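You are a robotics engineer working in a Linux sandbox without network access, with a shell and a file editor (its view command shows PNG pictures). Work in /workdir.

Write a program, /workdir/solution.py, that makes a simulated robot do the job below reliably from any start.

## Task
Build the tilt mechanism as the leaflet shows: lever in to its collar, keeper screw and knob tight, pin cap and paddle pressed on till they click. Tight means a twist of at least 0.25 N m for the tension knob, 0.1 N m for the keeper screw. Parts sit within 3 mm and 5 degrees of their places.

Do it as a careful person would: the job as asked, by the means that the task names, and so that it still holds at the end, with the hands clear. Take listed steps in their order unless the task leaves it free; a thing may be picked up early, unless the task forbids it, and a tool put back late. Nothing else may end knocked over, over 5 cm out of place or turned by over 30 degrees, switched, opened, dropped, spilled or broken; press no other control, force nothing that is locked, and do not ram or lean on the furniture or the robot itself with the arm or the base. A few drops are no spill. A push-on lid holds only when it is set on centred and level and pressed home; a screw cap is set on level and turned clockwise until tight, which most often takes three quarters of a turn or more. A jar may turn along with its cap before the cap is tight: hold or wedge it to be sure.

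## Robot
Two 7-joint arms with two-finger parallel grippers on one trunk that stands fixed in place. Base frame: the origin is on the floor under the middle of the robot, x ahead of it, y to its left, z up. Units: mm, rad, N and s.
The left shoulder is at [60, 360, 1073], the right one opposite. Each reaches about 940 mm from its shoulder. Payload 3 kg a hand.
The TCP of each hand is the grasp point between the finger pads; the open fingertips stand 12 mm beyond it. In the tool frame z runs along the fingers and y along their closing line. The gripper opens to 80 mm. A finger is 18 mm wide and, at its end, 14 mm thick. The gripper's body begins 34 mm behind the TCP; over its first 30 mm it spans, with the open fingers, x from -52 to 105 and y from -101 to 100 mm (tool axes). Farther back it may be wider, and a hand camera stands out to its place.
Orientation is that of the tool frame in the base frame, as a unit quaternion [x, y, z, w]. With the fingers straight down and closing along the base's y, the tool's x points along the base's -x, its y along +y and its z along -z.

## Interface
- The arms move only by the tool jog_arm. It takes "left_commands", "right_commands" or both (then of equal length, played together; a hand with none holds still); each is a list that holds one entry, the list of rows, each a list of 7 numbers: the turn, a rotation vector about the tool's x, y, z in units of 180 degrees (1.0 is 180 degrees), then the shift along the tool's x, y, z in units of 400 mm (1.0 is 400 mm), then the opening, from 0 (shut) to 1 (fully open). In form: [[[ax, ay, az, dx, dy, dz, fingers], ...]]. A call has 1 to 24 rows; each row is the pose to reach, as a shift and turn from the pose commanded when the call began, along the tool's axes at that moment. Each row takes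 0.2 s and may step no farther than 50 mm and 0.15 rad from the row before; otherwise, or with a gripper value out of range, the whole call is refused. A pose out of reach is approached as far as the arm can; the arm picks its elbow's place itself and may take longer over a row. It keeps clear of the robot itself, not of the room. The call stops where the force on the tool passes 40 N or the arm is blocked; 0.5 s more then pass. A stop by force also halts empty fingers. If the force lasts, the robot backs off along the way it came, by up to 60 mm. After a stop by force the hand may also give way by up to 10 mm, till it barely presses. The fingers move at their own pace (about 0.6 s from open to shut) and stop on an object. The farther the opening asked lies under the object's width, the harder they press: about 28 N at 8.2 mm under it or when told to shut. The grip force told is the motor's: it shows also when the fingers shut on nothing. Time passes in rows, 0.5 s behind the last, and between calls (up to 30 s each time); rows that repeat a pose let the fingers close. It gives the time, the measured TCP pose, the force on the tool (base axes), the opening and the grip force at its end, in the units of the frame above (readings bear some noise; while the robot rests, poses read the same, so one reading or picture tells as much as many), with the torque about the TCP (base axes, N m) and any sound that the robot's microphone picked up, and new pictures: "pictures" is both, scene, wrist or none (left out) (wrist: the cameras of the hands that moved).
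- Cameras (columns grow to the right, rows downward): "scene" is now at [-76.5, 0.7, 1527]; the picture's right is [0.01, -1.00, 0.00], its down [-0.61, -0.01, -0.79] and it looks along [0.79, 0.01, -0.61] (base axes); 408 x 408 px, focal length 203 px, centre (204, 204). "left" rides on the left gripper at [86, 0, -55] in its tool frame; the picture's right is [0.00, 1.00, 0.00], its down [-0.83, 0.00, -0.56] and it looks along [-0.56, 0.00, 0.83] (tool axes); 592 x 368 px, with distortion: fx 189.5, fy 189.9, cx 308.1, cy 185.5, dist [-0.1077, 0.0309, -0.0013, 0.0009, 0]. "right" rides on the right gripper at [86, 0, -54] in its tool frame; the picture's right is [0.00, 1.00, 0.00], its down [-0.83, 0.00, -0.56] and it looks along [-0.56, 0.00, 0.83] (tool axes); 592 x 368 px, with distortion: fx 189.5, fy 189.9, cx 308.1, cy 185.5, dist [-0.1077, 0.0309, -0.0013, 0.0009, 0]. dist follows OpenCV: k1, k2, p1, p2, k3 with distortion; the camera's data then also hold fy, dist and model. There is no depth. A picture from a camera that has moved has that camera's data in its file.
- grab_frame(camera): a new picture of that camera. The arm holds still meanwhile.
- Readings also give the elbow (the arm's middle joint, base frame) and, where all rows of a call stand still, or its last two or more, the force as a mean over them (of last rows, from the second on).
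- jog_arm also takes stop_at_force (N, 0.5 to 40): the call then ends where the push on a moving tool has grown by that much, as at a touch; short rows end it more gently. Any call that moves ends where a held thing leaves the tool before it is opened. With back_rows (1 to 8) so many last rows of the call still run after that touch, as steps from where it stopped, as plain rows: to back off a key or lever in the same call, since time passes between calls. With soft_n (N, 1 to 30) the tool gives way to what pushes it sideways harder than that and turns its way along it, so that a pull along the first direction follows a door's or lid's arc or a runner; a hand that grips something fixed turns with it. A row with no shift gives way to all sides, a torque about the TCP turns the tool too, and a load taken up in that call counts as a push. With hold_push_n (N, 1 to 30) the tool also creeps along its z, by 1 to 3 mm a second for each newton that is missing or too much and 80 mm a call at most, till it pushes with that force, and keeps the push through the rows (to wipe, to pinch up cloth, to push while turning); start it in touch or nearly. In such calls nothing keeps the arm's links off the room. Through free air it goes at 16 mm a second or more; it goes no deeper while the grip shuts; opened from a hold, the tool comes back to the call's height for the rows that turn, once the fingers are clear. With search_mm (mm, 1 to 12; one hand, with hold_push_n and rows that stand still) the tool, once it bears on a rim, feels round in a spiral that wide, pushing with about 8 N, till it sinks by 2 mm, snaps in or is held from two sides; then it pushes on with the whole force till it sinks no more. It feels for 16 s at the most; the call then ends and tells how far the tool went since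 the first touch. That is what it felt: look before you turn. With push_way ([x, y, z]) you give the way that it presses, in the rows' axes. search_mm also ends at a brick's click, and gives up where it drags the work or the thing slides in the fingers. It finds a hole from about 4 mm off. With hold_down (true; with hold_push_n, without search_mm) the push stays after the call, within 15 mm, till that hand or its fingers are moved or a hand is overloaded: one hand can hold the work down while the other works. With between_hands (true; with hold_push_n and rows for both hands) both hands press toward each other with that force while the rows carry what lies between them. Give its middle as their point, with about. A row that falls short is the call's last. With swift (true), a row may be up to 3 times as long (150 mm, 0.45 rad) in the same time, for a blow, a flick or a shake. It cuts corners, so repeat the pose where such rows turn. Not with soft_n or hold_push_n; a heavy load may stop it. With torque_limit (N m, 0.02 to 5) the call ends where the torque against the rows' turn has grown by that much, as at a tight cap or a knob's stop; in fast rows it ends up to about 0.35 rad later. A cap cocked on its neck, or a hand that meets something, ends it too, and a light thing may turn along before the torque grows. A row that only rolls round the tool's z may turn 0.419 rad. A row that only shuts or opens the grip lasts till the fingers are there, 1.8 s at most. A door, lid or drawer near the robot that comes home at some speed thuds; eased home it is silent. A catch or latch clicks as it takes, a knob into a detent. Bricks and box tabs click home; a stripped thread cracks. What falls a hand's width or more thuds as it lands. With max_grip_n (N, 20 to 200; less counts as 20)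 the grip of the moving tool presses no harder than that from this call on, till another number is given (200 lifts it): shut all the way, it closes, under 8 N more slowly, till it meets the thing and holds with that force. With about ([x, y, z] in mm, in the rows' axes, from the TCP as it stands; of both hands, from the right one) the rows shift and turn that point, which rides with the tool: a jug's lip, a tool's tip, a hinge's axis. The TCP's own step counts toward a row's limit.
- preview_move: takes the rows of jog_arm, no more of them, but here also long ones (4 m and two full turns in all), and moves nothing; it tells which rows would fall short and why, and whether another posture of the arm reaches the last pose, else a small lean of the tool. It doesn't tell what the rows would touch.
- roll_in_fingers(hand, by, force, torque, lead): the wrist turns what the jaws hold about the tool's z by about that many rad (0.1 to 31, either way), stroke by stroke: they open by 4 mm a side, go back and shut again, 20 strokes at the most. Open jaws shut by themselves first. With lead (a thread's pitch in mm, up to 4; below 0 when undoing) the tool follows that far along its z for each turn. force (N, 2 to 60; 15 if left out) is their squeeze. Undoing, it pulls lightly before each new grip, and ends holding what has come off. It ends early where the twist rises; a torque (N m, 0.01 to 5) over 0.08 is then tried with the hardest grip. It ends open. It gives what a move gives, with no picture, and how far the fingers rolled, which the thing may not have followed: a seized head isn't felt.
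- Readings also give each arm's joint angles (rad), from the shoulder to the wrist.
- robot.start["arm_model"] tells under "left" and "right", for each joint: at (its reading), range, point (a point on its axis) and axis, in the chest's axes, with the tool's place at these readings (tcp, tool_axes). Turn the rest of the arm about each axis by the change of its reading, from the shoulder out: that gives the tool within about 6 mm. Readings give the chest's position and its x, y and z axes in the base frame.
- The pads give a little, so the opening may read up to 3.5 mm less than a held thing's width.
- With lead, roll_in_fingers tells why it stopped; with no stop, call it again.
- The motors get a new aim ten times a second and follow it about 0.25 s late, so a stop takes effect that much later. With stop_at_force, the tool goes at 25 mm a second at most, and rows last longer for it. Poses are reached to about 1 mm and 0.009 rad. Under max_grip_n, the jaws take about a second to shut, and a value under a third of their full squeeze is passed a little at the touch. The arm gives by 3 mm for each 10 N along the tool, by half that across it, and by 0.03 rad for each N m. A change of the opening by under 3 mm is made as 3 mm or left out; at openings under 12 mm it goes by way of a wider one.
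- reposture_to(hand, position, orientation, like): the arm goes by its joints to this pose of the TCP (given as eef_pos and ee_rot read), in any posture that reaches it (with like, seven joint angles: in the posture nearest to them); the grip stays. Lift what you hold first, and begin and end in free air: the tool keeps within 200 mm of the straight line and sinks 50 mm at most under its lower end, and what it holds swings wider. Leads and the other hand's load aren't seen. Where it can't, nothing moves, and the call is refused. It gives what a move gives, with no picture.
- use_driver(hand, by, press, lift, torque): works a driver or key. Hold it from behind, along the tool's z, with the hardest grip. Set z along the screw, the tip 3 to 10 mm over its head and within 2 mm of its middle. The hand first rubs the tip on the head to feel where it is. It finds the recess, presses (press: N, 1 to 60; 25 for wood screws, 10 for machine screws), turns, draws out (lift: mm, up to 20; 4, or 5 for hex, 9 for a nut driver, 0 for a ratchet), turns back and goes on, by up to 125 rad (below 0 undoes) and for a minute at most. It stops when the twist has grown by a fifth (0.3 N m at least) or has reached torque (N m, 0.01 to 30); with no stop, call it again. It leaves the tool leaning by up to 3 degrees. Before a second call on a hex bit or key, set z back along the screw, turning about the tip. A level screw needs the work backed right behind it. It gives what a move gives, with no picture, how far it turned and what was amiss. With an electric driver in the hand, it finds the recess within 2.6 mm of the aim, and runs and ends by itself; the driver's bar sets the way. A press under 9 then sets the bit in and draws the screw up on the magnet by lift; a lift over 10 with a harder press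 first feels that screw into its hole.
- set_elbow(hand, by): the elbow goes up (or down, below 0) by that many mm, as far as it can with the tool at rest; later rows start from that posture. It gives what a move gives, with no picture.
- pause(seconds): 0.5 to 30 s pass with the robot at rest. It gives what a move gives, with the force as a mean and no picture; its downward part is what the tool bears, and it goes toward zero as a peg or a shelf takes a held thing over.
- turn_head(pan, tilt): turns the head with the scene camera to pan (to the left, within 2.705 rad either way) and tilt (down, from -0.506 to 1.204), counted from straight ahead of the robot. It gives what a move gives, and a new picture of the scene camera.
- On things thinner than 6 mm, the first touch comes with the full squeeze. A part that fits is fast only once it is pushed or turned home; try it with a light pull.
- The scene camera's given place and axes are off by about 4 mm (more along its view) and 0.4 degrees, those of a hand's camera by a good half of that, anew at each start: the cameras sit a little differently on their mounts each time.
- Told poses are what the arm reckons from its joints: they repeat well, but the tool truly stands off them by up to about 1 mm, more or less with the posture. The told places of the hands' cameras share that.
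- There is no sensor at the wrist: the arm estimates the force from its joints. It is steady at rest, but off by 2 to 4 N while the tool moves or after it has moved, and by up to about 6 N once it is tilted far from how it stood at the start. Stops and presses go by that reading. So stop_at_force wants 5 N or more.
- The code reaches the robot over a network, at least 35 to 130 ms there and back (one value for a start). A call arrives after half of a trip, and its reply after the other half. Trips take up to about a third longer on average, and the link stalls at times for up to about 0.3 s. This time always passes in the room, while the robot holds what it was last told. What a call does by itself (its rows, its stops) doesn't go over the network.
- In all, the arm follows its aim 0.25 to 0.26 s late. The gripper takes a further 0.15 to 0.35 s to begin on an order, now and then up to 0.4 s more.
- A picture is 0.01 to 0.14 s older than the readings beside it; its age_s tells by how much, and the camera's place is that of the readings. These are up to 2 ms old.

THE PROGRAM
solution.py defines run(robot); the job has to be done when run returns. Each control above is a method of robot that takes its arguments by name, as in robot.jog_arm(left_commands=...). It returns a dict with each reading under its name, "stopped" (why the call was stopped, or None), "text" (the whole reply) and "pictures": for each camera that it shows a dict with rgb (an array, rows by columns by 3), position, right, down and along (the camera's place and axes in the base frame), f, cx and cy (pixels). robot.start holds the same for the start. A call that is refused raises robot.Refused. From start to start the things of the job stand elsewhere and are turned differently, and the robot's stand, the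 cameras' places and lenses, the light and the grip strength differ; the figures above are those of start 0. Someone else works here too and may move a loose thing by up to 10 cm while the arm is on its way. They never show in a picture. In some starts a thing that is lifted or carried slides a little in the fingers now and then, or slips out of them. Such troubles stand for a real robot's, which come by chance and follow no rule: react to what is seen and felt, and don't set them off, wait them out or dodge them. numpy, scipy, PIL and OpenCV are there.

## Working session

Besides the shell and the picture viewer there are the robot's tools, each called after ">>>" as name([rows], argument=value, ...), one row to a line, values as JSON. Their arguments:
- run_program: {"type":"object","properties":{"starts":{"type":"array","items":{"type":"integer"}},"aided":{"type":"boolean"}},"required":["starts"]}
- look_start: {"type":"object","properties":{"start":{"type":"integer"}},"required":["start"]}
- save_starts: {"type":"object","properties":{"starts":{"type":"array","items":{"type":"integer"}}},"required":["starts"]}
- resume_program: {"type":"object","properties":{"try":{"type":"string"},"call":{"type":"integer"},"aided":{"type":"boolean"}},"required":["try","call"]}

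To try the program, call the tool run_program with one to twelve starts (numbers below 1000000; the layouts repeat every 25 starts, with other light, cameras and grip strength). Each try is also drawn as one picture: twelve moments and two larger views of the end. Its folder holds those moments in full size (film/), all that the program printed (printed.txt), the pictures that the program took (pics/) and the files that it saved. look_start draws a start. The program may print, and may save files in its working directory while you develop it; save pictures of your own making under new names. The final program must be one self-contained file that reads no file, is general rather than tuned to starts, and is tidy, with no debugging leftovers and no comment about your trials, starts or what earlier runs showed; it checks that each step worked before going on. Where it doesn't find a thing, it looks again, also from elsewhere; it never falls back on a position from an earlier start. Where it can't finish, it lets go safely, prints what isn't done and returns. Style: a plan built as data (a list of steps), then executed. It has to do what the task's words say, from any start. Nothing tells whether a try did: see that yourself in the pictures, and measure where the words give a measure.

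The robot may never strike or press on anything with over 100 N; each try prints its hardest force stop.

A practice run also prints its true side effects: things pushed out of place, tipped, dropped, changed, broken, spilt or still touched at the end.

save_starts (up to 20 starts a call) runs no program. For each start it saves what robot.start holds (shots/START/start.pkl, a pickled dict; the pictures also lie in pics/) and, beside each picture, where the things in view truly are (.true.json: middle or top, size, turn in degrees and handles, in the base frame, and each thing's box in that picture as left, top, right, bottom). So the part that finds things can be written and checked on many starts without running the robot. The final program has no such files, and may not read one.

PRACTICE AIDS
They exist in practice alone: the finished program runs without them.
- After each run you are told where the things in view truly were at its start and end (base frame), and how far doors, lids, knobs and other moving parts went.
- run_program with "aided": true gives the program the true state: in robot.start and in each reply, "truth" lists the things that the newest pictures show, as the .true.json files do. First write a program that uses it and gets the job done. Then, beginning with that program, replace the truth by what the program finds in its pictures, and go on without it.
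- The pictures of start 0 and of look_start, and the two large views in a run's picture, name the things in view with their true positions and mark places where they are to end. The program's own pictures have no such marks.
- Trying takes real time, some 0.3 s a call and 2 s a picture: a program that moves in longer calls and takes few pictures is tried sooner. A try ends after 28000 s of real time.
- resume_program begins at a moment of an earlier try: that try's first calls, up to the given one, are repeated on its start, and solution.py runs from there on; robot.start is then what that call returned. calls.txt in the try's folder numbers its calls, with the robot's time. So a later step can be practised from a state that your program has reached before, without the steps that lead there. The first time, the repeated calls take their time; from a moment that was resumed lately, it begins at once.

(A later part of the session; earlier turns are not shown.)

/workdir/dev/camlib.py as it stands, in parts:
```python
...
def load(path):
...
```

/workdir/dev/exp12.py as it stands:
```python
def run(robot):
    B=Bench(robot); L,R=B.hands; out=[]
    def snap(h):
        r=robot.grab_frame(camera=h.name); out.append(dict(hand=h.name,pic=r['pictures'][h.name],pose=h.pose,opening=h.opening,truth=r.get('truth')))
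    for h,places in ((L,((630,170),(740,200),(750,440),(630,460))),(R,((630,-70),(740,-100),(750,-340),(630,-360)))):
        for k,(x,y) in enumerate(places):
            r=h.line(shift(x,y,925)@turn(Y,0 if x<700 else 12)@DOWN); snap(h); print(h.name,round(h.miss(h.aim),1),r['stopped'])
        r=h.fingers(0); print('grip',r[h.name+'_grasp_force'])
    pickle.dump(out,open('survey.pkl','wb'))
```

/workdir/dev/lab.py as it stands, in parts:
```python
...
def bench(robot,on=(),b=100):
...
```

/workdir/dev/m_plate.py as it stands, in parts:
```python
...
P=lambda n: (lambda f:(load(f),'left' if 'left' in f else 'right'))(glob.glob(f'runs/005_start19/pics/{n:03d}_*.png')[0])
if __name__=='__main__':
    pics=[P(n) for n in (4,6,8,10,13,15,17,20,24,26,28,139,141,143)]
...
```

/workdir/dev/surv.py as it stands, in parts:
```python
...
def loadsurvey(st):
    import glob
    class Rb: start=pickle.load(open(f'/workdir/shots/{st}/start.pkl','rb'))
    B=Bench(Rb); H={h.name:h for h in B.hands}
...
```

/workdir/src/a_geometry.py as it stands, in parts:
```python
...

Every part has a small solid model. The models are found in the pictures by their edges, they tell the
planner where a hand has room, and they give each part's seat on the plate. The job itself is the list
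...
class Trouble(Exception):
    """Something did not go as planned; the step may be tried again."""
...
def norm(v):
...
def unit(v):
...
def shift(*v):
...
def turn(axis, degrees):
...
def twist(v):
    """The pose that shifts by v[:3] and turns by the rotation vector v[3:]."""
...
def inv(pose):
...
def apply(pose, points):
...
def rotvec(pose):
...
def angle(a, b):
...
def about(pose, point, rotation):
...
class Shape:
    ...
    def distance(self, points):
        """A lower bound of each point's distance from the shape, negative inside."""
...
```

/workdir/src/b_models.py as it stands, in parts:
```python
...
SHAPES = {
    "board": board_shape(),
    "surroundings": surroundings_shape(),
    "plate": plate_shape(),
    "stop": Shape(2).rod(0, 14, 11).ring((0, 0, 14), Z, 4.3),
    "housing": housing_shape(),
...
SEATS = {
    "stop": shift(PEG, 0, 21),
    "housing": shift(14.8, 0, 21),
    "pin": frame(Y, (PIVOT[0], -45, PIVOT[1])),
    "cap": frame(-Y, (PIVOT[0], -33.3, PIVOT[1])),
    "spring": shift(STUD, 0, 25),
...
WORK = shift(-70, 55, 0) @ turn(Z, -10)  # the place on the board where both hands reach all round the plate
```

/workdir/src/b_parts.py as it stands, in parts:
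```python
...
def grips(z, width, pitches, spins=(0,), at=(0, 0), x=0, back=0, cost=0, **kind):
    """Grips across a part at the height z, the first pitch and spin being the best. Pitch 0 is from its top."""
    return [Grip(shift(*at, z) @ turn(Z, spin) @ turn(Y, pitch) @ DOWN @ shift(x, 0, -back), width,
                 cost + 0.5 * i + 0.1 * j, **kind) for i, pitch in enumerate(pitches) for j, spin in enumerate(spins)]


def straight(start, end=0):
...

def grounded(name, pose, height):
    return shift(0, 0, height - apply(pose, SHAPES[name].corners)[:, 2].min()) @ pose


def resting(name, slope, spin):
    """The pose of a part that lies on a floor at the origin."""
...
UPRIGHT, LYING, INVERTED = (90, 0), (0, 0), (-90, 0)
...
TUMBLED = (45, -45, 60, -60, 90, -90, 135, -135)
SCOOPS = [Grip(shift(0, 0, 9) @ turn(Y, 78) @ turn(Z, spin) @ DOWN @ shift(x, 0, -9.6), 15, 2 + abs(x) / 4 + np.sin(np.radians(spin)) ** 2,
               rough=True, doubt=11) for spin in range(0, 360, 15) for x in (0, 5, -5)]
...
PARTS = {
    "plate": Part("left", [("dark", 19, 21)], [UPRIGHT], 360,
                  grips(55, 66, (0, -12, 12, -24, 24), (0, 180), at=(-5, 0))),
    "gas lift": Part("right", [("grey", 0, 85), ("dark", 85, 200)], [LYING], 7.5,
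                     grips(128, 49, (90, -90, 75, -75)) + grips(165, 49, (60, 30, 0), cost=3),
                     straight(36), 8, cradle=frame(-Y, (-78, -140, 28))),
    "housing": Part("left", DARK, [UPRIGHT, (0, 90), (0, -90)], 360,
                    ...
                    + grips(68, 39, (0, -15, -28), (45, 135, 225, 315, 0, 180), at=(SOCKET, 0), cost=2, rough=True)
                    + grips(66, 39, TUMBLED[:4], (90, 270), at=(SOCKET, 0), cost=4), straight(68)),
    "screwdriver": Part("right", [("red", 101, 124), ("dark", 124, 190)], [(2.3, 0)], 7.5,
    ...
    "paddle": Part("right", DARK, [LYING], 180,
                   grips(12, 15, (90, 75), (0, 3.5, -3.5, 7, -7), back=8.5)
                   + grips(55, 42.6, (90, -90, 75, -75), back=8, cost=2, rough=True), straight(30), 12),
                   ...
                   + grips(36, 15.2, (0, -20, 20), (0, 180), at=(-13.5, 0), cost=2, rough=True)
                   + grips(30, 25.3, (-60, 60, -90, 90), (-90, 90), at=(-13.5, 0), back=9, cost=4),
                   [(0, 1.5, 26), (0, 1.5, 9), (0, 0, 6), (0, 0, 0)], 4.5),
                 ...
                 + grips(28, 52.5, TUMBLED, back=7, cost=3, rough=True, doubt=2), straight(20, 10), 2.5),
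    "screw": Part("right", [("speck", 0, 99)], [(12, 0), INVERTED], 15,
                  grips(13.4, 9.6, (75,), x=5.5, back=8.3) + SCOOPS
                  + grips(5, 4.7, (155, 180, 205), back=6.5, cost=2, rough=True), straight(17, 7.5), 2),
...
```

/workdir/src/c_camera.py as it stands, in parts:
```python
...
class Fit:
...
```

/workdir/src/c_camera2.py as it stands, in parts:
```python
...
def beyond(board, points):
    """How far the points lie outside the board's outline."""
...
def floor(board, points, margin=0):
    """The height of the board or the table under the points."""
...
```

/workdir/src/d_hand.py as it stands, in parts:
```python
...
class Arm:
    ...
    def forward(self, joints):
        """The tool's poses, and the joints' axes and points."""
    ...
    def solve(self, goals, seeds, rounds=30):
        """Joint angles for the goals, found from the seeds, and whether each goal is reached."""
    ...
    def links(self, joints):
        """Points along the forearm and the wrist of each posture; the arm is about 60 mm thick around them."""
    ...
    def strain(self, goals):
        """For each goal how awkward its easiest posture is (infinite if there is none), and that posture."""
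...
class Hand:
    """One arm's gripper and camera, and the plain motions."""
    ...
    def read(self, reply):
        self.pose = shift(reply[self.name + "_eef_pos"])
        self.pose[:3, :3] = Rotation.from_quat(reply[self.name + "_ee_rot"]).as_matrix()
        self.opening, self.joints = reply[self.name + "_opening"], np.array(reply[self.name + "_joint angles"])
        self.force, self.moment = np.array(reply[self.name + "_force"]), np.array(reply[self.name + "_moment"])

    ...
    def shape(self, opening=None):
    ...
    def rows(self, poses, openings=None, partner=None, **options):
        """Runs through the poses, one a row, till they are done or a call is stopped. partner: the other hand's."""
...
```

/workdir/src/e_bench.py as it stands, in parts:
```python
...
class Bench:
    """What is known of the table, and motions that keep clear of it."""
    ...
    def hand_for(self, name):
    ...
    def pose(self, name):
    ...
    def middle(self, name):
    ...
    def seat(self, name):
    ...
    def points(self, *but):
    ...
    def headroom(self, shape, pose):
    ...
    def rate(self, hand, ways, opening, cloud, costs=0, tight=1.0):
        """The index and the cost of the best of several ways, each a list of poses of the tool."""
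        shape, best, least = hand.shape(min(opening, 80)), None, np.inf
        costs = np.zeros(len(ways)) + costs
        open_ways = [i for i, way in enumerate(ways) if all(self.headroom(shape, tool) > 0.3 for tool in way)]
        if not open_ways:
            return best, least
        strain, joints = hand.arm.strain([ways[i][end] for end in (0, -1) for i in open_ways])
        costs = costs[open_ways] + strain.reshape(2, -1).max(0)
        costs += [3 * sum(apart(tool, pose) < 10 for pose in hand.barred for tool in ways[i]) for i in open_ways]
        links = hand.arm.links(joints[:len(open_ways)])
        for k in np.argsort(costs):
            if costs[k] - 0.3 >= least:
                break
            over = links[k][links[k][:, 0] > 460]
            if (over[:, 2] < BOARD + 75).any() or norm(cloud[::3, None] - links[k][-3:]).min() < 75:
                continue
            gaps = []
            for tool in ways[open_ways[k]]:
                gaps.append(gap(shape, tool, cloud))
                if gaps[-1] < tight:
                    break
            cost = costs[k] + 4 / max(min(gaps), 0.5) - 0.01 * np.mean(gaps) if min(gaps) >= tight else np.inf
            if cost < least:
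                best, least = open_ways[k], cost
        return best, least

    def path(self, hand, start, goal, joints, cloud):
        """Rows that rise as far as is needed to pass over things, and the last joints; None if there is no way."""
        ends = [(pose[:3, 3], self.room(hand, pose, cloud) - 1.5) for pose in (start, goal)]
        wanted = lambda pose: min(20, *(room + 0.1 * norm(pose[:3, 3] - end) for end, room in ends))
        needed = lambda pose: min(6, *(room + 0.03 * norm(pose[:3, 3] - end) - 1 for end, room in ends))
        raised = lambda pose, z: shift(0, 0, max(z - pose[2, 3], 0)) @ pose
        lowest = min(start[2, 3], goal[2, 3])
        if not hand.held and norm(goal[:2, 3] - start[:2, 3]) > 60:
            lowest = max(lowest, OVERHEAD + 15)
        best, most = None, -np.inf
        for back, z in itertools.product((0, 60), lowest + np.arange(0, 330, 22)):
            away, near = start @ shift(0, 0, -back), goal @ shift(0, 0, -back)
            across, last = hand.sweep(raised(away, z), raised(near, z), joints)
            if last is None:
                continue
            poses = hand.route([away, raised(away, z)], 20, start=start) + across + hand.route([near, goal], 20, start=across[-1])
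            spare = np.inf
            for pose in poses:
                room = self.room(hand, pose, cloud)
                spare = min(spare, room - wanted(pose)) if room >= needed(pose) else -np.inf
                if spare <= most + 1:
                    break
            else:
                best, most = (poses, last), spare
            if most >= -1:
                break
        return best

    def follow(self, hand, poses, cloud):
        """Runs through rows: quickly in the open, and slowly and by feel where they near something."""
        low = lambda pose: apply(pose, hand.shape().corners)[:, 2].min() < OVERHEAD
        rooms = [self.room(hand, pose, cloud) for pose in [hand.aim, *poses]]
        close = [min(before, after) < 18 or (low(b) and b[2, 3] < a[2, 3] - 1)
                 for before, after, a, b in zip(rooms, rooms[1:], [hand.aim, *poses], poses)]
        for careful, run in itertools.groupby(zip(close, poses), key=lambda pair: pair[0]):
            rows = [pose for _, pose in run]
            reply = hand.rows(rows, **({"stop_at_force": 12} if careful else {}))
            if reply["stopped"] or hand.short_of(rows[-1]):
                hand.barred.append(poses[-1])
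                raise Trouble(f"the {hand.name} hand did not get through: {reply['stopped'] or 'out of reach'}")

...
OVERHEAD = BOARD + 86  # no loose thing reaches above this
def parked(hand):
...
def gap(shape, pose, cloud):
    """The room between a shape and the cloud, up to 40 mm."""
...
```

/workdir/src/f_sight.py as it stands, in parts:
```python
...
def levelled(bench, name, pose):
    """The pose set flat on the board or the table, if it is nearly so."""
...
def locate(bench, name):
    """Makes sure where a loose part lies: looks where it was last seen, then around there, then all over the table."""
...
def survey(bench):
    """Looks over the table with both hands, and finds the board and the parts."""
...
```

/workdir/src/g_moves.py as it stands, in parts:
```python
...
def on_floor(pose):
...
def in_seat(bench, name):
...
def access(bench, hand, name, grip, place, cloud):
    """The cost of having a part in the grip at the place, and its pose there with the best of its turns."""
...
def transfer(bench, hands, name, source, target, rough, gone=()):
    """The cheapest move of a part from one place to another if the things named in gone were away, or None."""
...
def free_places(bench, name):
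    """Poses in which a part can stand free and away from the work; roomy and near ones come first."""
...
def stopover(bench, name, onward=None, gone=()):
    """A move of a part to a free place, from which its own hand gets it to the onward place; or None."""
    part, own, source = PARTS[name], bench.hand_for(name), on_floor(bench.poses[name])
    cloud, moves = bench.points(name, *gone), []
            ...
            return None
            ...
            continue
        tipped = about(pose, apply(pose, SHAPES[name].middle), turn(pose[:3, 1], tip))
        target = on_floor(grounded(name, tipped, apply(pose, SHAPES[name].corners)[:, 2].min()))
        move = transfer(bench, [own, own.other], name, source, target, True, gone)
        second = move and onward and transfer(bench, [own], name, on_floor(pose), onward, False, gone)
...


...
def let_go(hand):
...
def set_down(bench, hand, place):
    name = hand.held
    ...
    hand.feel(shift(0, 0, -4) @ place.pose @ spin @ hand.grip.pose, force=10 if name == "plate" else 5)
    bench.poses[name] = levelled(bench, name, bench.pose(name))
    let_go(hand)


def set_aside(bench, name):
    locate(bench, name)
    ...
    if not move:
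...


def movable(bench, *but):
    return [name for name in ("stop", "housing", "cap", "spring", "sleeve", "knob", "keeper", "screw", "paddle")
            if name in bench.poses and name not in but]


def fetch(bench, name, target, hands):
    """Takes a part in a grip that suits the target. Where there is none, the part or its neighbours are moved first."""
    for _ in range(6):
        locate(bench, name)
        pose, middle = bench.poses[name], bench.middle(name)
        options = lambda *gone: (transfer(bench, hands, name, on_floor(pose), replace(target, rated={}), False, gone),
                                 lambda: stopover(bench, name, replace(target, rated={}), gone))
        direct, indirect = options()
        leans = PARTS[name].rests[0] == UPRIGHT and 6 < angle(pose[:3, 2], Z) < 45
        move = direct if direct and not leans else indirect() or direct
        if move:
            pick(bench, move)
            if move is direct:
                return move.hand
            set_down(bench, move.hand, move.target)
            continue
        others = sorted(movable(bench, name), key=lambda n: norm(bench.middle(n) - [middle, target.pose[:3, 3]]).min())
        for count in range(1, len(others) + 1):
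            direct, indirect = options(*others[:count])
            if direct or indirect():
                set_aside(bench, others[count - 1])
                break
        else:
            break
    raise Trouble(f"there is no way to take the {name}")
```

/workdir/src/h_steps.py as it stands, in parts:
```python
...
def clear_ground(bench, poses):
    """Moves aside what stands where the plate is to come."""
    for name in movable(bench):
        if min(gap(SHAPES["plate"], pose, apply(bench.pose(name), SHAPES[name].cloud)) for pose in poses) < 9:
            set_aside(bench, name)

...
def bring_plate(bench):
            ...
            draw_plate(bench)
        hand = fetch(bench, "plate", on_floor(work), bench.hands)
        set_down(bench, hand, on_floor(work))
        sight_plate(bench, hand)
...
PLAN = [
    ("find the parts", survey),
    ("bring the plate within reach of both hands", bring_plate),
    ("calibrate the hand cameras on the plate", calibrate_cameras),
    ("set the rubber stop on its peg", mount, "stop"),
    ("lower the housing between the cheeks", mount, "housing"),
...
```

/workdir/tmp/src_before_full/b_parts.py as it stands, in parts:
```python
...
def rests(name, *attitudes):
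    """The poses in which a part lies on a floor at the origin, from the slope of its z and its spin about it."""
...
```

```bash
cd /workdir; cat > dev/base.py <<'EOF'
"""offline helpers: exec(open('dev/base.py').read())"""
import glob,json,pickle,os,re,time,sys
exec(''.join(open(f).read() for f in sorted(glob.glob('/workdir/src/*.py'))))
np.set_printoptions(precision=1,suppress=True,linewidth=170)
NAMES={'mechanism plate':'plate','rubber stop':'stop','rocker housing':'housing','pivot pin':'pin','tension spring':'spring','spring sleeve':'sleeve','spring washer':'washer','height lever':'lever','lever keeper':'keeper','short gas lift':'gas lift','pin cap':'cap','tension knob':'knob','height paddle':'paddle','cross screwdriver':'screwdriver','keeper screw':'screw'}
def offtruth(st):
    t={}
    for f in glob.glob(f'/workdir/shots/{st}/pics/*.true.json'):
        for x in json.load(open(f))['things']: t[NAMES.get(x['name'],x['name'])]=x
    for f in glob.glob(f'/workdir/runs/026_start{st}/survey.pkl'):
        for d in pickle.load(open(f,'rb')):
            for x in d['truth'] or []: t[NAMES.get(x['name'],x['name'])]=x
    return t
def world(st,seed=0):
    t=offtruth(st); rng=np.random.default_rng(st+100*seed)
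    board=shift(t['pin']['centre'][0]+134,t['pin']['centre'][1]-321,749)
    W={'board':board,'surroundings':board}
    for n,x in t.items():
        if n not in PARTS: continue
        c=np.array(x['centre'],float); fl=shift(c[0],c[1],float(floor(board,c)))
        if PARTS[n].cradle is not None: W[n]=board@PARTS[n].cradle
        elif n in('plate','housing'): W[n]=fl@turn(Z,x['yaw']+90)
        elif n=='keeper': W[n]=fl@turn(Z,x['yaw']-90)
        elif n=='paddle': W[n]=fl@turn(Z,x['yaw']-180)@resting(n,*LYING)
        elif n=='screw': W[n]=fl@turn(Z,rng.uniform(0,360))@resting(n,*(INVERTED if x['tilt']>150 else (13,0)))
        elif x['tilt']>5:
            out=unit([beyond(board,c+a)-beyond(board,c) for a in np.eye(3)])
            W[n]=shift(c)@turn(np.cross(Z,out),x['tilt'])@shift(-SHAPES[n].middle)
        else: W[n]=fl
    W['screwdriver']=board@shift(76,-250,0)@turn(Z,90)@resting('screwdriver',2.3,0)
    W.setdefault('screw',board@shift(38,-440,0)@turn(Z,rng.uniform(0,360))@resting('screw',13,0))
    W.setdefault('washer',board@PARTS['washer'].cradle)
    return W
def sethand(h,p):
    h.pose=h.aim=p; h.joints=h.arm.strain([p])[1][0]
def offbench(st,on=(),seed=0):
    class Rb: start=pickle.load(open(f'/workdir/shots/{st}/start.pkl','rb'))
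    B=Bench(Rb); B.poses=world(st,seed)
    if on: B.poses['plate']=B.board@WORK
    for n in on:
        if n!='plate': del B.poses[n]; B.mounted[n]=SEATS[n]
    for h in B.hands: sethand(h,parked(h))
    return B
def why(B,h,tool,op,*but):
    c,q=h.arm.strain([tool]); sh=h.shape(op)
    print('strain',c,q.round(2).tolist(),'wrist',h.arm.links(q)[0][-1],'floor %.1f'%B.headroom(sh,tool),
          {n:round(g,1) for n in [*B.poses,*B.mounted] if n not in but and (g:=gap(sh,tool,apply(B.pose(n),SHAPES[n].cloud)))<15})
EOF
cat > dev/dry.py <<'EOF'
"""dry run with an ideal robot and ideal sight: python3 dev/dry.py [-v] STARTS"""
exec(open('/workdir/dev/base.py').read())
V='-v' in sys.argv; SEED=int(os.environ.get('SEED',0))
class Mock:
    class Refused(Exception): pass
    def __init__(s,st):
        s.start=pickle.load(open(f'/workdir/shots/{st}/start.pkl','rb')); s.h={n:Hand(s,n) for n in('left','right')}
        s.t=s.n=s.pics=0; s.width={'left':0,'right':0}; s.both=0; s.short=0
    def reply(s,stopped=None,text='',**more):
        r={'stopped':stopped,'text':text,'clock':s.t,'pictures':{},**more}; s.n+=1
        for n,h in s.h.items():
            r.update({n+'_eef_pos':h.pose[:3,3],n+'_ee_rot':Rotation.from_matrix(h.pose[:3,:3]).as_quat(),n+'_opening':h.opening,n+'_joint angles':h.joints,n+'_force':[0,0,0],n+'_moment':[0,0,0],n+'_grasp_force':0})
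        return r
    def jog_arm(s,left_commands=None,right_commands=None,**o):
        stopped=None; text=''
        for n,c in (('left',left_commands),('right',right_commands)):
            if not c: continue
            h=s.h[n]; base=last=h.pose; assert 1<=len(c[0])<=24; rows=c[0]
            if o.get('stop_at_force')==5 and h.opening<1: rows=rows[:5]; stopped='touch'
            for row in rows:
                row=np.array(row); p=base@twist(np.r_[row[3:6]*400,row[:3]*180]); d=inv(last)@p; rv=rotvec(d)
                assert norm(d[:3,3])<=50.01 and norm(rv)<=8.59,(d,rv)
                s.t+=max(.2,norm(d[:3,3])/25) if 'stop_at_force' in o else .2
                q,ok=h.arm.solve(p[None],h.joints); h.joints=q[0]; last=p; h.pose=p if ok[0] else h.arm.forward(q)[0][0]; s.short+=not ok[0]
            if row[6]*80>h.opening+1: s.width[n]=s.width[n] if h.opening<1 else 0
            h.opening=max(row[6]*80,s.width[n])
        if left_commands and right_commands:
            s.both+=1; text='heard: snap' if s.both%4==3 else ''
        s.t+=.6; return s.reply(stopped,text)
    def grab_frame(s,camera):
        r=s.reply(); p=dict(s.start['pictures'][camera]); s.pics+=1
        c=s.h[camera].pose@s.h[camera].lens; p.update(position=c[:3,3],right=c[:3,0],down=c[:3,1],along=c[:3,2])
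        r['pictures']={camera:p}; return r
    def roll_in_fingers(s,hand,**a):
        h=s.h[hand]; h.pose=h.pose@shift(0,0,7); s.t+=170; return s.reply('the twist rose')
    def use_driver(s,hand,**a):
        h=s.h[hand]; h.pose=h.pose@shift(0,0,14); s.t+=145; return s.reply('the twist has grown',turned=38)
def fit(shape,pose,*a,**k): return Fit(pose,.7,200,np.zeros(6))
class Evidence:
    def __init__(s,*a): pass
    def weigh(s,n,f): return f
    def examine(s,n,p):
        if n=='screw' and -.6<p[2,2]<0: p=shift(*apply(p,SHAPES[n].middle)[:2],float(floor(BOARDPOSE,p[:3,3])))@turn(Z,np.degrees(np.arctan2(p[1,2],p[0,2])))@resting(n,13,0)
        return Fit(p,.7,200,np.zeros(6))
    def search(s,*a): return []
calibrate=lambda h,s,p=None:p
def dry(st):
    global pick,hand_over,BOARDPOSE
    M=Mock(st); B=Bench(M); log=[]; t0=time.time()
    B.poses=world(st,SEED); BOARDPOSE=B.board
    for h in B.hands: sethand(M.h[h.name],parked(h)); h.read(M.reply()); h.aim=h.pose
    _pick,_over=pick,hand_over
    def pick(b,m):
        i=PARTS[m.name].grips.index(m.grip)
        if V or i>1 or m.cost>6: log.append('%s:%s g%d c%.1f'%(m.name,m.hand.name[0],i,m.cost))
        f=m.hand.fingers
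        def fingers(o):
            if o==PARTS[m.name].squeeze: M.width[m.hand.name]=m.grip.width
            f(o)
        m.hand.fingers=fingers
        try: _pick(b,m)
        finally: del m.hand.fingers
    def hand_over(b,g,c): M.width[g.other.name]=33; _over(b,g,c)
    try:
        for title,action,*a in PLAN[1:]:
            t1,c1=time.time(),M.t
            try: action(B,*a)
            except Trouble as e:
                log.append('FAIL %s: %s'%(title,e)); pickle.dump((B.poses,B.mounted,[(h.pose,h.joints,h.held,h.grip,h.opening) for h in B.hands]),open(f'/workdir/tmp/dryfail{st}.pkl','wb'))
                if V: raise
                break
            if V: print('%-45s sim %4.0f cpu %4.1f'%(title,M.t-c1,time.time()-t1),log); log.clear()
    finally: pick,hand_over=_pick,_over
    print(st,'sim %.0f calls %d pics %d cpu %.0f short %d'%(M.t,M.n,M.pics,time.time()-t0,M.short),' | '.join(log),flush=True)
if __name__=='__main__':
    for st in [int(a) for a in sys.argv[1:] if a!='-v']: dry(st)
EOF
export OMP_NUM_THREADS=1 OPENBLAS_NUM_THREADS=1; python3 dev/dry.py -v 19 2>&1 | tail -40
```

```text
bring the plate within reach of both hands    sim   32 cpu  1.3 ['plate:l g0 c-0.3']
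calibrate the hand cameras on the plate       sim   42 cpu  2.1 []
set the rubber stop on its peg                sim   41 cpu  1.5 ['stop:l g0 c1.4']
lower the housing between the cheeks          sim   41 cpu  0.9 ['housing:l g0 c0.1']
push the pivot pin through                    sim   46 cpu  1.1 ['pin:l g2 c3.7']
press the pin cap on                          sim   96 cpu  2.2 ['cap:r g0 c3.2']
set the spring over the stud                  sim   47 cpu  1.4 ['spring:l g0 c0.2']
set the sleeve over the spring                sim   72 cpu  3.0 ['sleeve:l g0 c-0.2', 'sleeve:l g0 c0.2']
lay the washer on the spring                  sim   36 cpu  1.4 ['washer:l g0 c2.5']
screw the tension knob on tight               sim  202 cpu  1.1 ['knob:l g0 c-0.2']
push the lever in to its collar               sim   50 cpu  1.3 ['lever:r g0 c0.8']
set the keeper over the lever                 sim   39 cpu  1.2 ['keeper:r g1 c6.8']
Traceback (most recent call last):
  File "/workdir/dev/dry.py", line 76, in <module>
    for st in [int(a) for a in sys.argv[1:] if a!='-v']: dry(st)
                                                         ~~~^^^^
  File "/workdir/dev/dry.py", line 67, in dry
    try: action(B,*a)
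         ~~~~~~^^^^^^
  File "<string>", line 1594, in mount
  File "<string>", line 1553, in bring
  File "<string>", line 1492, in fetch
Trouble: there is no way to take the screw
```

```bash
cd /workdir; cat > dev/t7.py <<'EOF'
exec(open('/workdir/dev/base.py').read())
ORDER=['plate','stop','housing','pin','cap','spring','sleeve','washer','knob','lever','keeper','screw','paddle','gas lift']
st=int(sys.argv[1])
for n in sys.argv[2:] or ORDER[1:]:
    B=offbench(st,ORDER[:ORDER.index(n)]); h=B.hand_for(n); cloud=B.points(n); line=''
    for i,g in enumerate(PARTS[n].grips):
        own=h.shape(min(g.width+8,80)).distance(apply(inv(g.pose),SHAPES[n].cloud)).min()
        if own<1: line+=' OWN%d(%.1f)'%(i,own)
        if g.rough: continue
        P=in_seat(B,n); c,p=access(B,h,n,g,P,cloud); c2,_=access(B,h,n,g,on_floor(B.poses[n]),cloud)
        gp=gap(h.shape(g.width+8),shift(P.shifts[0])@p@g.pose,cloud) if p is not None else 0
        line+=' g%d %.1f[%.1f]/%.1f'%(i,c,gp,c2)
    print(n,line)
B=offbench(st,ORDER[:11]); h=B.right; g=PARTS['screw'].grips[0]
for a in range(0,360,30): why(B,h,B.seat('screw')@shift(0,0,7.5)@turn(Z,a)@g.pose,17.6,'screw')
EOF
export OMP_NUM_THREADS=1; python3 dev/t7.py 19
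```

```text
stop  g0 1.5[2.8]/-0.0
housing  g0 0.2[21.0]/-0.1 g1 -0.0[21.0]/-0.1 g2 0.2[10.0]/-0.1 g3 2.6[10.0]/1.4 g4 0.3[10.0]/-0.1 g5 0.2[10.0]/-0.1 g6 2.8[18.6]/2.7 g7 0.1[18.6]/-0.1 g8 3.5[23.0]/inf g9 0.2[23.0]/0.1 g10 0.1[18.6]/-0.1 g11 0.1[18.6]/-0.1 OWN30(0.5) g30 0.1[24.5]/0.0 OWN31(0.5) g31 0.2[15.7]/0.2 OWN32(0.5) g32 4.0[24.5]/inf OWN33(0.5) g33 0.2[24.5]/0.5 g34 0.3[16.4]/0.1 g35 0.2[15.7]/inf g36 5.0[7.8]/inf g37 0.7[7.8]/inf
pin  g0 2.8[1.5]/2.0 g1 2.4[1.8]/1.1 g2 1.9[2.1]/0.8
cap  g0 3.0[1.6]/0.2 g4 6.6[1.3]/inf g5 3.4[1.3]/inf
spring  g0 0.4[7.1]/-0.3 g1 0.5[10.0]/-0.2 g2 0.9[5.2]/-0.1 g3 0.2[10.7]/-0.0 g4 1.3[3.4]/0.0 g5 2.5[1.8]/inf g6 1.8[3.0]/inf g7 inf[0.0]/inf g8 inf[0.0]/inf g9 inf[0.0]/inf g10 inf[0.0]/inf g11 inf[0.0]/inf
sleeve  g0 0.5[9.7]/-0.1 g1 0.5[10.0]/-0.1 g2 1.5[3.0]/-0.0 g3 0.2[10.0]/-0.0 g4 inf[0.0]/0.2 g5 inf[0.0]/0.4 g6 inf[0.0]/0.4 g7 inf[0.0]/inf g8 inf[0.0]/inf g9 inf[0.0]/inf g10 inf[0.0]/inf g11 inf[0.0]/inf
washer  g0 2.4[1.6]/0.1 g1 0.9[4.0]/0.1
knob  g0 -0.1[26.2]/-0.1
lever  g0 0.6[8.2]/0.2 g1 0.4[7.5]/2.8 g2 0.5[8.9]/0.2 g3 0.8[8.9]/1.7
keeper  g0 3.2[1.3]/3.6 g1 2.1[1.9]/4.2 g2 1.6[2.8]/5.7 g3 7.2[1.3]/0.2 g4 5.6[1.9]/0.4 OWN11(-0.0) g11 inf[0.0]/inf OWN12(-0.0) g12 inf[0.0]/inf OWN13(-0.0) g13 inf[0.0]/inf OWN14(-0.0) g14 inf[0.0]/inf OWN15(0.3) g15 inf[0.0]/inf OWN16(0.3) g16 inf[0.0]/inf OWN17(0.3) g17 inf[0.0]/inf OWN18(0.3) g18 inf[0.0]/inf
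screw  g0 1.3[4.3]/-0.1
paddle  g0 0.4[8.0]/inf g1 0.4[8.1]/inf g2 0.5[7.9]/inf g3 0.4[8.2]/inf g4 0.5[7.8]/0.6 g5 0.5[8.0]/inf g6 0.5[8.1]/inf g7 0.5[7.9]/inf g8 0.5[8.2]/inf g9 0.5[7.8]/inf
gas lift  g0 0.1[40.0]/0.5 g1 0.5[21.5]/1.1 g2 0.1[37.7]/0.7 OWN3(-4.2) g3 0.3[26.9]/0.7 OWN4(-4.8) g4 0.0[40.0]/inf OWN5(-10.5) g5 -0.0[40.0]/inf OWN6(-3.0) g6 inf[0.0]/inf
strain [inf] [[0.22, 1.58, 0.96, 0.54, 0.0, 1.95, 1.01]] wrist [692.7 -42.2 949.1] floor 30.5 {'plate': np.float64(-14.5), 'stop': np.float64(7.5), 'housing': np.float64(-30.5), 'pin': np.float64(-8.8), 'cap': np.float64(-13.3), 'spring': np.float64(1.9), 'sleeve': np.float64(0.9), 'washer': np.float64(-2.0), 'knob': np.float64(-31.1), 'lever': np.float64(7.8), 'keeper': np.float64(-3.1)}
strain [inf] [[0.42, 1.42, 0.55, 0.54, 0.0, 2.18, 0.57]] wrist [659.8  29.2 999.1] floor 30.5 {'plate': np.float64(-10.4), 'stop': np.float64(-2.8), 'housing': np.float64(-33.4), 'pin': np.float64(-8.0), 'cap': np.float64(-1.2), 'spring': np.float64(-2.9), 'sleeve': np.float64(-3.7), 'washer': np.float64(-8.0), 'knob': np.float64(-43.1), 'lever': np.float64(-2.6), 'keeper': np.float64(-7.2)}
strain [inf] [[0.87, 1.36, -0.27, 0.54, 0.02, 2.23, -0.26]] wrist [ 565.   148.5 1017. ] floor 30.5 {'plate': np.float64(-14.6), 'stop': np.float64(-3.6), 'housing': np.float64(-33.3), 'pin': np.float64(1.1), 'cap': np.float64(11.0), 'spring': np.float64(-1.2), 'sleeve': np.float64(-0.7), 'washer': np.float64(-6.6), 'knob': np.float64(-29.2), 'lever': np.float64(-15.0), 'keeper': np.float64(-5.6)}
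strain [inf] [[1.16, 1.52, -0.83, 0.54, 0.0, 2.05, -0.86]] wrist [476.8 216.4 969.3] floor 30.5 {'plate': np.float64(-14.1), 'housing': np.float64(-28.5), 'pin': np.float64(9.7), 'sleeve': np.float64(12.6), 'knob': np.float64(8.9), 'lever': np.float64(-1.4), 'keeper': np.float64(-5.4)}
strain [inf] [[1.27, 1.64, -1.08, 0.54, 0.0, 1.79, -1.14]] wrist [434.5 235.6 925.3] floor 30.5 {'plate': np.float64(-3.1), 'housing': np.float64(-9.6), 'pin': np.float64(12.1), 'lever': np.float64(3.9), 'keeper': np.float64(-4.1)}
strain [0.3] [[1.05, 1.14, -0.08, 1.17, -1.23, 1.45, -0.84]] wrist [419.1 195.8 934. ] floor 30.5 {'plate': np.float64(-0.2), 'housing': np.float64(-0.6), 'lever': np.float64(10.6), 'keeper': np.float64(3.5)}
strain [0.4] [[1.05, 0.88, -0.16, 1.65, -1.72, 1.0, -0.6]] wrist [414.4 106.5 947.4] floor 39.5 {'plate': np.float64(5.1), 'housing': np.float64(9.4), 'keeper': np.float64(3.8)}
strain [0.6] [[1.0, 0.79, -0.22, 1.8, -2.49, 0.75, -0.2]] wrist [441.   43.6 960.7] floor 39.5 {'plate': np.float64(6.0), 'lever': np.float64(9.1), 'keeper': np.float64(3.5)}
strain [inf] [[-0.04, 1.01, 0.77, 1.79, 2.82, 0.61, -0.47]] wrist [520.2 -46.4 952.3] floor 30.5 {'plate': np.float64(5.9), 'lever': np.float64(5.2), 'keeper': np.float64(-4.1)}
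strain [0.6] [[0.25, 0.87, 0.38, 1.73, 1.94, 0.77, 0.41]] wrist [540.9 -53.4 955.3] floor 30.5 {'plate': np.float64(6.1), 'housing': np.float64(10.9), 'lever': np.float64(-1.4), 'keeper': np.float64(-5.4)}
strain [0.3] [[0.26, 1.02, 0.29, 1.43, 1.27, 1.14, 0.77]] wrist [615.4 -76.3 938.4] floor 30.5 {'plate': np.float64(-1.1), 'housing': np.float64(1.5), 'cap': np.float64(11.4), 'knob': np.float64(12.9), 'lever': np.float64(-14.9), 'keeper': np.float64(-5.6)}
strain [inf] [[0.17, 1.65, 1.04, 0.54, 0.1, 1.67, 1.19]] wrist [697.8 -70.5 911.5] floor 30.5 {'plate': np.float64(-4.0), 'housing': np.float64(-10.6), 'pin': np.float64(12.9), 'cap': np.float64(6.2), 'spring': np.float64(-3.4), 'sleeve': np.float64(-1.3), 'washer': np.float64(-7.7), 'knob': np.float64(-22.3), 'lever': np.float64(-3.0), 'keeper': np.float64(-7.2)}
```

```bash
cd /workdir; python3 - <<'EOF'
p='/workdir/src/b_parts.py'; s=open(p).read()
s=s.replace("cost + 0.5 * i + 0.1 * j","cost + 0.7 * i + 0.1 * j")
s=s.replace("grips(128, 49, (90, -90, 75, -75)) + grips(165, 49, (60, 30, 0), cost=3),\n                     straight(36)","grips(128, 49, (90, -90)), straight(36)")
s=s.replace("(0, 3.5, -3.5, 7, -7), back=8.5)","(0, 5, -5, 7, -7), back=9)")
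s=s.replace("grips(30, 25.3, (-60, 60, -90, 90), (-90, 90), at=(-13.5, 0), back=9, cost=4)","grips(33, 25.3, (-60, 60, -90, 90), (-90, 90), at=(-13.5, 0), back=9, cost=4, rough=True)")
s=s.replace("[(12, 0), INVERTED]","[(14, 0), INVERTED]").replace("grips(13.4, 9.6, (75,)","grips(13.4, 9.6, (76,)").replace("turn(Y, 78)","turn(Y, 76)")
s=s.replace("+ grips(66, 39, TUMBLED[:4], (90, 270)","+ grips(69, 39, TUMBLED[:4], (90, 270)")
open(p,'w').write(s)
p='/workdir/src/e_bench.py'; s=open(p).read()
s=s.replace("4 / max(min(gaps), 0.5)","4 / (min(gaps) + 1)")
open(p,'w').write(s)
EOF
sed -i 's/resting(n,13,0)/resting(n,14,0)/; s/(13,0)/(14,0)/; s/resting(.screw.,13,0)/resting("screw",14,0)/' dev/dry.py dev/base.py
export OMP_NUM_THREADS=1; python3 dev/dry.py -v 19 2>&1 | tail -12
```

```text
    try: action(B,*a)
         ~~~~~~^^^^^^
  File "<string>", line 1738, in drive_screw
  File "<string>", line 1732, in take_driver
  File "/workdir/dev/dry.py", line 63, in hand_over
    def hand_over(b,g,c): M.width[g.other.name]=33; _over(b,g,c)
                                                    ~~~~~^^^^^^^
  File "<string>", line 1713, in hand_over
  File "<string>", line 1115, in park
  File "<string>", line 1110, in travel
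  File "<string>", line 1104, in journey
Trouble: the right hand has no free way
```

```bash
cd /workdir; sed -i 's/^MEETING = .*/MEETING = frame((0, 1, 1), (620, -120, 900))/' src/h_steps.py
export OMP_NUM_THREADS=1; python3 dev/dry.py -v 19 2>&1 | tail -12
```

```text
set the sleeve over the spring                sim   72 cpu  3.2 ['sleeve:l g0 c-0.2', 'sleeve:l g0 c0.2']
lay the washer on the spring                  sim   36 cpu  1.6 ['washer:l g0 c1.6']
screw the tension knob on tight               sim  202 cpu  1.3 ['knob:l g0 c-0.2']
push the lever in to its collar               sim   50 cpu  1.3 ['lever:r g0 c0.7']
set the keeper over the lever                 sim   39 cpu  1.1 ['keeper:r g0 c5.4']
set the keeper screw in its hole              sim   45 cpu  1.3 ['screw:r g0 c0.9']
tighten the keeper screw                      sim  195 cpu  1.0 ['screwdriver:r g0 c1.1']
put the screwdriver back                      sim   45 cpu  0.8 []
press the paddle on                           sim   84 cpu  1.7 ['paddle:r g2 c1.5']
stand the gas lift in the socket              sim   51 cpu  3.3 ['gas lift:r g0 c0.5']
take the hands away                           sim    6 cpu  0.1 []
19 sim 1167 calls 481 pics 101 cpu 27 short 0 
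```

```bash
cd /workdir; export OMP_NUM_THREADS=1; (python3 dev/dry.py 0 1 2 3 4 5 6 7 8 9 > tmp/d1.txt 2>&1 &  python3 dev/dry.py 10 11 12 13 14 15 16 17 18 > tmp/d2.txt 2>&1; wait); cat tmp/d1.txt tmp/d2.txt
```

```text
0 sim 773 calls 351 pics 78 cpu 22 short 0 housing:l g11 c2.6 | screw:r g8 c4.3 | FAIL set the keeper screw in its hole: there is no way to take the screw
1 sim 757 calls 348 pics 78 cpu 20 short 0 pin:l g2 c3.4 | screw:r g4 c2.8 | FAIL set the keeper screw in its hole: there is no way to take the screw
2 sim 1133 calls 464 pics 97 cpu 25 short 0 paddle:r g2 c1.3
3 sim 1187 calls 492 pics 103 cpu 29 short 0 paddle:r g2 c1.8
4 sim 129 calls 72 pics 21 cpu 6 short 0 stop:l g3 c2.9 | FAIL set the rubber stop on its peg: there is no way to take the stop
5 sim 114 calls 70 pics 21 cpu 9 short 0 plate:l g3 c0.7 | FAIL set the rubber stop on its peg: there is no way to take the stop
6 sim 112 calls 70 pics 21 cpu 7 short 0 FAIL set the rubber stop on its peg: there is no way to take the stop
7 sim 105 calls 67 pics 21 cpu 6 short 0 FAIL set the rubber stop on its peg: there is no way to take the stop
8 sim 287 calls 174 pics 43 cpu 11 short 0 FAIL press the pin cap on: there is no way to take the cap
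9 sim 236 calls 146 pics 37 cpu 9 short 0 FAIL press the pin cap on: there is no way to take the cap
10 sim 142 calls 82 pics 21 cpu 7 short 0 FAIL set the rubber stop on its peg: there is no way to take the stop
11 sim 171 calls 98 pics 25 cpu 8 short 0 FAIL set the rubber stop on its peg: there is no way to take the stop
12 sim 12 calls 8 pics 2 cpu 2 short 0 FAIL bring the plate within reach of both hands: the stop can't be moved out of the way
13 sim 1150 calls 476 pics 100 cpu 30 short 0 plate:l g3 c0.8 | pin:l g2 c3.4 | paddle:r g2 c1.5 | FAIL stand the gas lift in the socket: the right hand has no free way
14 sim 1169 calls 487 pics 104 cpu 29 short 0 pin:l g2 c4.6 | paddle:r g2 c1.5 | FAIL stand the gas lift in the socket: the right hand has no free way
15 sim 809 calls 378 pics 84 cpu 23 short 0 pin:l g2 c4.5 | keeper:r g5 c3.5 | screw:r g67 c3.7 | FAIL set the keeper screw in its hole: there is no way to take the screw
16 sim 251 calls 147 pics 37 cpu 9 short 0 pin:l g2 c3.3 | FAIL press the pin cap on: there is no way to take the cap
17 sim 753 calls 337 pics 74 cpu 25 short 0 pin:l g2 c4.7 | FAIL set the keeper screw in its hole: there is no way to take the screw
18 sim 242 calls 144 pics 37 cpu 10 short 0 FAIL press the pin cap on: there is no way to take the cap
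```

```bash
cd /workdir; cat > dev/t8.py <<'EOF'
exec(open('/workdir/dev/base.py').read())
def load(st):
    B=offbench(st); B.poses,B.mounted,hs=pickle.load(open(f'/workdir/tmp/dryfail{st}.pkl','rb'))
    for h,(p,q,held,g,op) in zip(B.hands,hs): h.pose=h.aim=p; h.joints=q; h.held=held; h.grip=g; h.opening=h.asked=op
    return B
if __name__=='__main__':
  for a in sys.argv[1:]:
    st,n=a.split(':'); B=load(int(st)); cloud=B.points(n); S=on_floor(B.poses[n]); P=in_seat(B,n); h=B.hand_for(n)
    print(st,n,'at',apply(inv(B.board),B.middle(n)),'z',B.poses[n][:3,2].round(2).tolist(),'loadgap',min(gap(SHAPES[n],shift(s)@P.pose,B.points(n,'plate','board',*B.mounted)) for s in P.shifts))
    print('  src',{(hh.name[0],i):round(c,1) for hh in B.hands for i,g in enumerate(PARTS[n].grips) if (c:=float(access(B,hh,n,g,S,cloud)[0]))<99})
    print('  seat',{i:round(c,1) for i,g in enumerate(PARTS[n].grips) if not g.rough and (c:=float(access(B,h,n,g,P,cloud)[0]))<99})
    print('  free',[apply(inv(B.board),p[:3,3])[:2].round().tolist() for y,p in free_places(B,n) if y==0])
EOF
export OMP_NUM_THREADS=1; python3 dev/t8.py 0:screw 1:screw 17:screw 4:stop 6:stop 12:stop 8:cap 16:cap
```

```text
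0 screw at [-130.  -510.    -8.8] z [-0.49, 0.84, 0.24] loadgap 40
  src {}
  seat {0: 1.1}
  free [[-138.0, -510.0], [-78.0, -510.0], [-28.0, -550.0], [22.0, -510.0], [2.0, -390.0], [-68.0, -400.0]]
1 screw at [-100.  -510.    -8.8] z [-0.84, 0.49, 0.24] loadgap 40
  src {}
  seat {0: 1.1}
  free [[-108.0, -510.0], [-48.0, -510.0], [-158.0, -550.0], [2.0, -550.0], [52.0, -510.0], [2.0, -390.0]]
17 screw at [-192.  -175.    -1.2] z [0.0, -0.0, -1.0] loadgap 40
  src {('l', 73): 0.1, ('l', 74): 0.0, ('l', 75): 0.1, ('r', 73): 0.4, ('r', 74): -0.0, ('r', 75): 0.3}
  seat {0: 1.1}
  free [[2.0, -390.0], [-158.0, -510.0], [-98.0, -510.0], [-38.0, -510.0], [-8.0, -130.0], [-148.0, -190.0]]
4 stop at [-80. 520.  -6.] z [-0.0, -0.0, 1.0] loadgap 40
  src {}
  seat {0: 1.1}
  free [[-80.0, 520.0], [-140.0, 530.0], [-20.0, 520.0], [-60.0, 390.0], [60.0, 290.0], [-70.0, 300.0]]
6 stop at [-20. 550.  -6.] z [0.0, 0.0, 1.0] loadgap 40
  src {}
  seat {0: 1.1}
  free [[-20.0, 550.0], [-150.0, 550.0], [-80.0, 550.0], [-10.0, 490.0], [-30.0, 400.0], [-70.0, 350.0]]
12 stop at [-118.  109.    7.] z [0.0, 0.0, 1.0] loadgap 40
  src {}
  seat {0: 1.1}
  free [[60.0, 390.0], [-120.0, 520.0], [-60.0, 530.0], [60.0, 280.0], [-70.0, 290.0], [0.0, -140.0]]
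8 cap at [  10.  -520.    -4.6] z [0.0, 0.0, 1.0] loadgap 40
  src {}
  seat {0: 2.0, 4: 5.3, 5: 2.1}
  free [[10.0, -520.0], [-50.0, -520.0], [-110.0, -520.0], [10.0, -350.0], [0.0, -410.0], [60.0, -480.0]]
16 cap at [   0.  -520.    -4.7] z [0.0, -0.0, 1.0] loadgap 40
  src {}
  seat {0: 1.9, 4: 4.9, 5: 2.0}
  free [[0.0, -520.0], [60.0, -520.0], [-60.0, -520.0], [-120.0, -520.0], [10.0, -390.0], [-50.0, -400.0]]
```

```bash
cd /workdir; python3 - <<'EOF'
p='/workdir/src/g_moves.py'; s=open(p).read()
old=s[s.index('def set_aside('):]
new='''def movable(bench, *but):
    return [name for name in ("stop", "housing", "cap", "spring", "sleeve", "knob", "keeper", "screw", "paddle")
            if name in bench.poses and name not in but]


def next_move(bench, name, target, hands, gone=()):
    """The move that takes a part to the target, else one that brings it to a better place first; or None."""
    pose = bench.poses[name]
    direct = target and transfer(bench, hands, name, on_floor(pose), replace(target, rated={}), False, gone)
    leans = PARTS[name].rests[0] == UPRIGHT and 6 < angle(pose[:3, 2], Z) < 45
    if direct and not leans:
        return direct
    return stopover(bench, name, target and replace(target, rated={}), gone) or direct


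def fetch(bench, name, target=None, hands=(), waiting=()):
    """Takes a part in a grip that suits the target or, without one, some free place; returns the move.

    Where no grip does, the part or its neighbours are moved first.
    """
    for _ in range(6):
        locate(bench, name)
        move = next_move(bench, name, target, hands)
        if move:
            pick(bench, move)
            if not target or move.target.pose is target.pose:
                return move
            set_down(bench, move.hand, move.target)
            continue
        ends = [bench.middle(name)] + ([target.pose[:3, 3]] if target else [])
        others = sorted(movable(bench, name, *waiting), key=lambda other: norm(bench.middle(other) - ends).min())[:4]
        blocker = next((other for i, other in enumerate(others) if next_move(bench, name, target, hands, others[:i + 1])), None)
        if not blocker:
            break
        set_aside(bench, blocker, (name, *waiting))
    raise Trouble(f"there is no way to take the {name}")


def set_aside(bench, name, waiting=()):
    move = fetch(bench, name, waiting=waiting)
    set_down(bench, move.hand, move.target)
'''
s=s.replace(old,new)
s=s.replace('''    bench.poses[name] = levelled(bench, name, bench.pose(name))
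    let_go(hand)''','''    bench.poses[name] = levelled(bench, name, grounded(name, bench.pose(name), lowest(name, place.pose)))
    let_go(hand)''')
s=s.replace('''        tipped = about(pose, apply(pose, SHAPES[name].middle), turn(pose[:3, 1], tip))
        target = on_floor(grounded(name, tipped, apply(pose, SHAPES[name].corners)[:, 2].min()))
''','''        tipped = about(pose, apply(pose, SHAPES[name].middle), turn(pose[:3, 1], tip))
        target = on_floor(grounded(name, tipped, lowest(name, pose) + 0.22 * tip))
''')
open(p,'w').write(s)
p='/workdir/src/b_parts.py'; s=open(p).read()
s=s.replace('''def grounded(name, pose, height):
    return shift(0, 0, height - apply(pose, SHAPES[name].corners)[:, 2].min()) @ pose
''','''def lowest(name, pose):
    return apply(pose, SHAPES[name].corners)[:, 2].min()


def grounded(name, pose, height):
    return shift(0, 0, height - lowest(name, pose)) @ pose
''')
open(p,'w').write(s)
p='/workdir/src/e_bench.py'; s=open(p).read()
s=s.replace("lowest = min(start","least = min(start").replace("lowest = max(lowest, OVERHEAD + 15)","least = max(least, OVERHEAD + 15)").replace("(0, 60), lowest + np","(0, 60), least + np")
open(p,'w').write(s)
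p='/workdir/src/h_steps.py'; s=open(p).read()
s=s.replace('''        hand = fetch(bench, "plate", on_floor(work), bench.hands)
''','''        hand = fetch(bench, "plate", on_floor(work), bench.hands).hand
''')
s=s.replace('''    for name in movable(bench):
        if min(gap''','''    for name in movable(bench):
        if min(gap''')
open(p,'w').write(s)
EOF
cat > dev/dryall.sh <<'EOF'
cd /workdir; export OMP_NUM_THREADS=1 OPENBLAS_NUM_THREADS=1
echo ${@:-$(seq 0 19)} | tr ' ' '\n' | xargs -P2 -n1 python3 dev/dry.py 2>&1 | sed 's/ calls [0-9]*//; s/ short 0//; s/ | paddle:r g[12] c[0-9.]*//; s/pin:l g2 c[0-9.]*//' | sort -n
EOF
sh dev/dryall.sh
```

```text
0 sim 1171 pics 104 cpu 29 housing:l g11 c2.6 | screw:r g8 c4.3 | FAIL stand the gas lift in the socket: the right hand has no free way
1 sim 1172 pics 105 cpu 29  | screw:r g4 c2.8
2 sim 1133 pics 97 cpu 25 paddle:r g2 c1.3
3 sim 1187 pics 103 cpu 29 paddle:r g2 c1.8
4 sim 802 pics 80 cpu 23 stop:l g3 c2.9 | FAIL set the keeper screw in its hole: there is no way to take the screw
5 sim 1215 pics 108 cpu 37 plate:l g3 c0.7 |  | screw:r g66 c6.0 | FAIL stand the gas lift in the socket: the right hand has no free way
6 sim 1193 pics 105 cpu 30 
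7 sim 1202 pics 110 cpu 34 short 3 paddle:r g2 c1.5 | FAIL stand the gas lift in the socket: the right hand has no free way
8 sim 1204 pics 107 cpu 30 paddle:r g2 c1.5
9 sim 1180 pics 105 cpu 27 paddle:r g2 c1.5
10 sim 1237 pics 110 cpu 32  | screw:r g40 c3.1 | FAIL stand the gas lift in the socket: the right hand has no free way
11 sim 172 pics 25 cpu 45 FAIL set the rubber stop on its peg: there is no way to take the stop
12 sim 809 pics 84 cpu 25  | FAIL set the keeper screw in its hole: there is no way to take the screw
13 sim 1148 pics 100 cpu 30 plate:l g3 c0.8 |  | FAIL stand the gas lift in the socket: the right hand has no free way
14 sim 1168 pics 104 cpu 29  | FAIL stand the gas lift in the socket: the right hand has no free way
15 sim 1229 pics 111 cpu 32  | keeper:r g5 c3.5 | screw:r g67 c3.7
16 sim 1166 pics 101 cpu 28 
17 sim 1189 pics 104 cpu 34 short 1  | screw:r g73 c3.6 | FAIL stand the gas lift in the socket: the right hand has no free way
18 sim 1206 pics 112 cpu 33 paddle:r g2 c1.5 | FAIL stand the gas lift in the socket: the right hand has no free way
19 sim 1168 pics 101 cpu 26 paddle:r g2 c1.5
```

```bash
cd /workdir; export OMP_NUM_THREADS=1; python3 dev/t8.py 4:screw 12:screw 11:stop; python3 dev/dry.py -v 13 2>&1 | grep -A30 Traceback | grep File; cat > tmp/q.py <<'EOF'
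exec(open('/workdir/dev/t8.py').read().split("if __name__")[0])
B=load(13); h=B.right; print(h.pose.round(2),h.joints.round(2).tolist(),h.held,h.opening,list(B.mounted)[-1]); print(h.arm.limits.round(2).tolist())
B=load(11); print(apply(inv(B.board),B.poses['plate'][:3,3]),{n:apply(inv(B.board),B.middle(n)) for n in movable(B)})
EOF
python3 tmp/q.py
```

```text
4 screw at [  15.  -459.    -1.2] z [0.0, -0.0, -1.0] loadgap 40
  src {}
  seat {0: 1.1}
  free [[2.0, -510.0], [2.0, -390.0], [-58.0, -510.0], [52.0, -550.0], [-118.0, -510.0], [-58.0, -400.0]]
12 screw at [-179.  -403.    -4.8] z [-0.01, 0.97, 0.24] loadgap 40
  src {}
  seat {0: 1.1}
  free [[-158.0, -510.0], [-98.0, -510.0], [-38.0, -510.0], [2.0, -390.0], [22.0, -510.0], [-68.0, -400.0]]
11 stop at [  50. -520.   -2.] z [-0.0, -0.0, 1.0] loadgap 40
  src {('r', 0): -0.3, ('r', 1): -0.2, ('r', 2): -0.1, ('r', 3): -0.1}
  seat {0: 1.1}
  free [[50.0, -520.0], [-10.0, -520.0], [-70.0, -540.0], [-130.0, -520.0], [60.0, -420.0], [-70.0, -390.0]]
  File "/workdir/dev/dry.py", line 76, in <module>
  File "/workdir/dev/dry.py", line 67, in dry
  File "<string>", line 1601, in mount
  File "<string>", line 1260, in check_seat
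  File "<string>", line 1163, in views
  File "<string>", line 1155, in view
  File "<string>", line 1114, in travel
  File "<string>", line 1108, in journey
[[ -0.   -0.8   0.6 642.8]
 [  0.   -0.6  -0.8  95.5]
 [  1.   -0.    0.  946. ]
 [  0.    0.    0.    1. ]] [0.8, 1.3, 0.41, 0.78, -1.77, 2.02, -1.07] None 57.0 gas lift
[[-2.86, 2.86], [-1.73, 1.73], [-2.86, 2.86], [0.5, 3.04], [-2.86, 2.86], [-0.58, 3.12], [-3.65, 2.08]]
[-70.  55.   0.] {'stop': array([  50., -520.,   -2.]), 'housing': array([-120. ,  540. ,   29.6]), 'cap': array([  33. , -318. ,    8.4]), 'spring': array([ 58. , 260. ,  19.6]), 'sleeve': array([-46. , 437. ,  18.5]), 'knob': array([ 91., 419.,  21.]), 'keeper': array([   9.9, -401.1,   20.1]), 'screw': array([ -56. , -443. ,    4.2]), 'paddle': array([   3. , -249. ,    7.7])}
```

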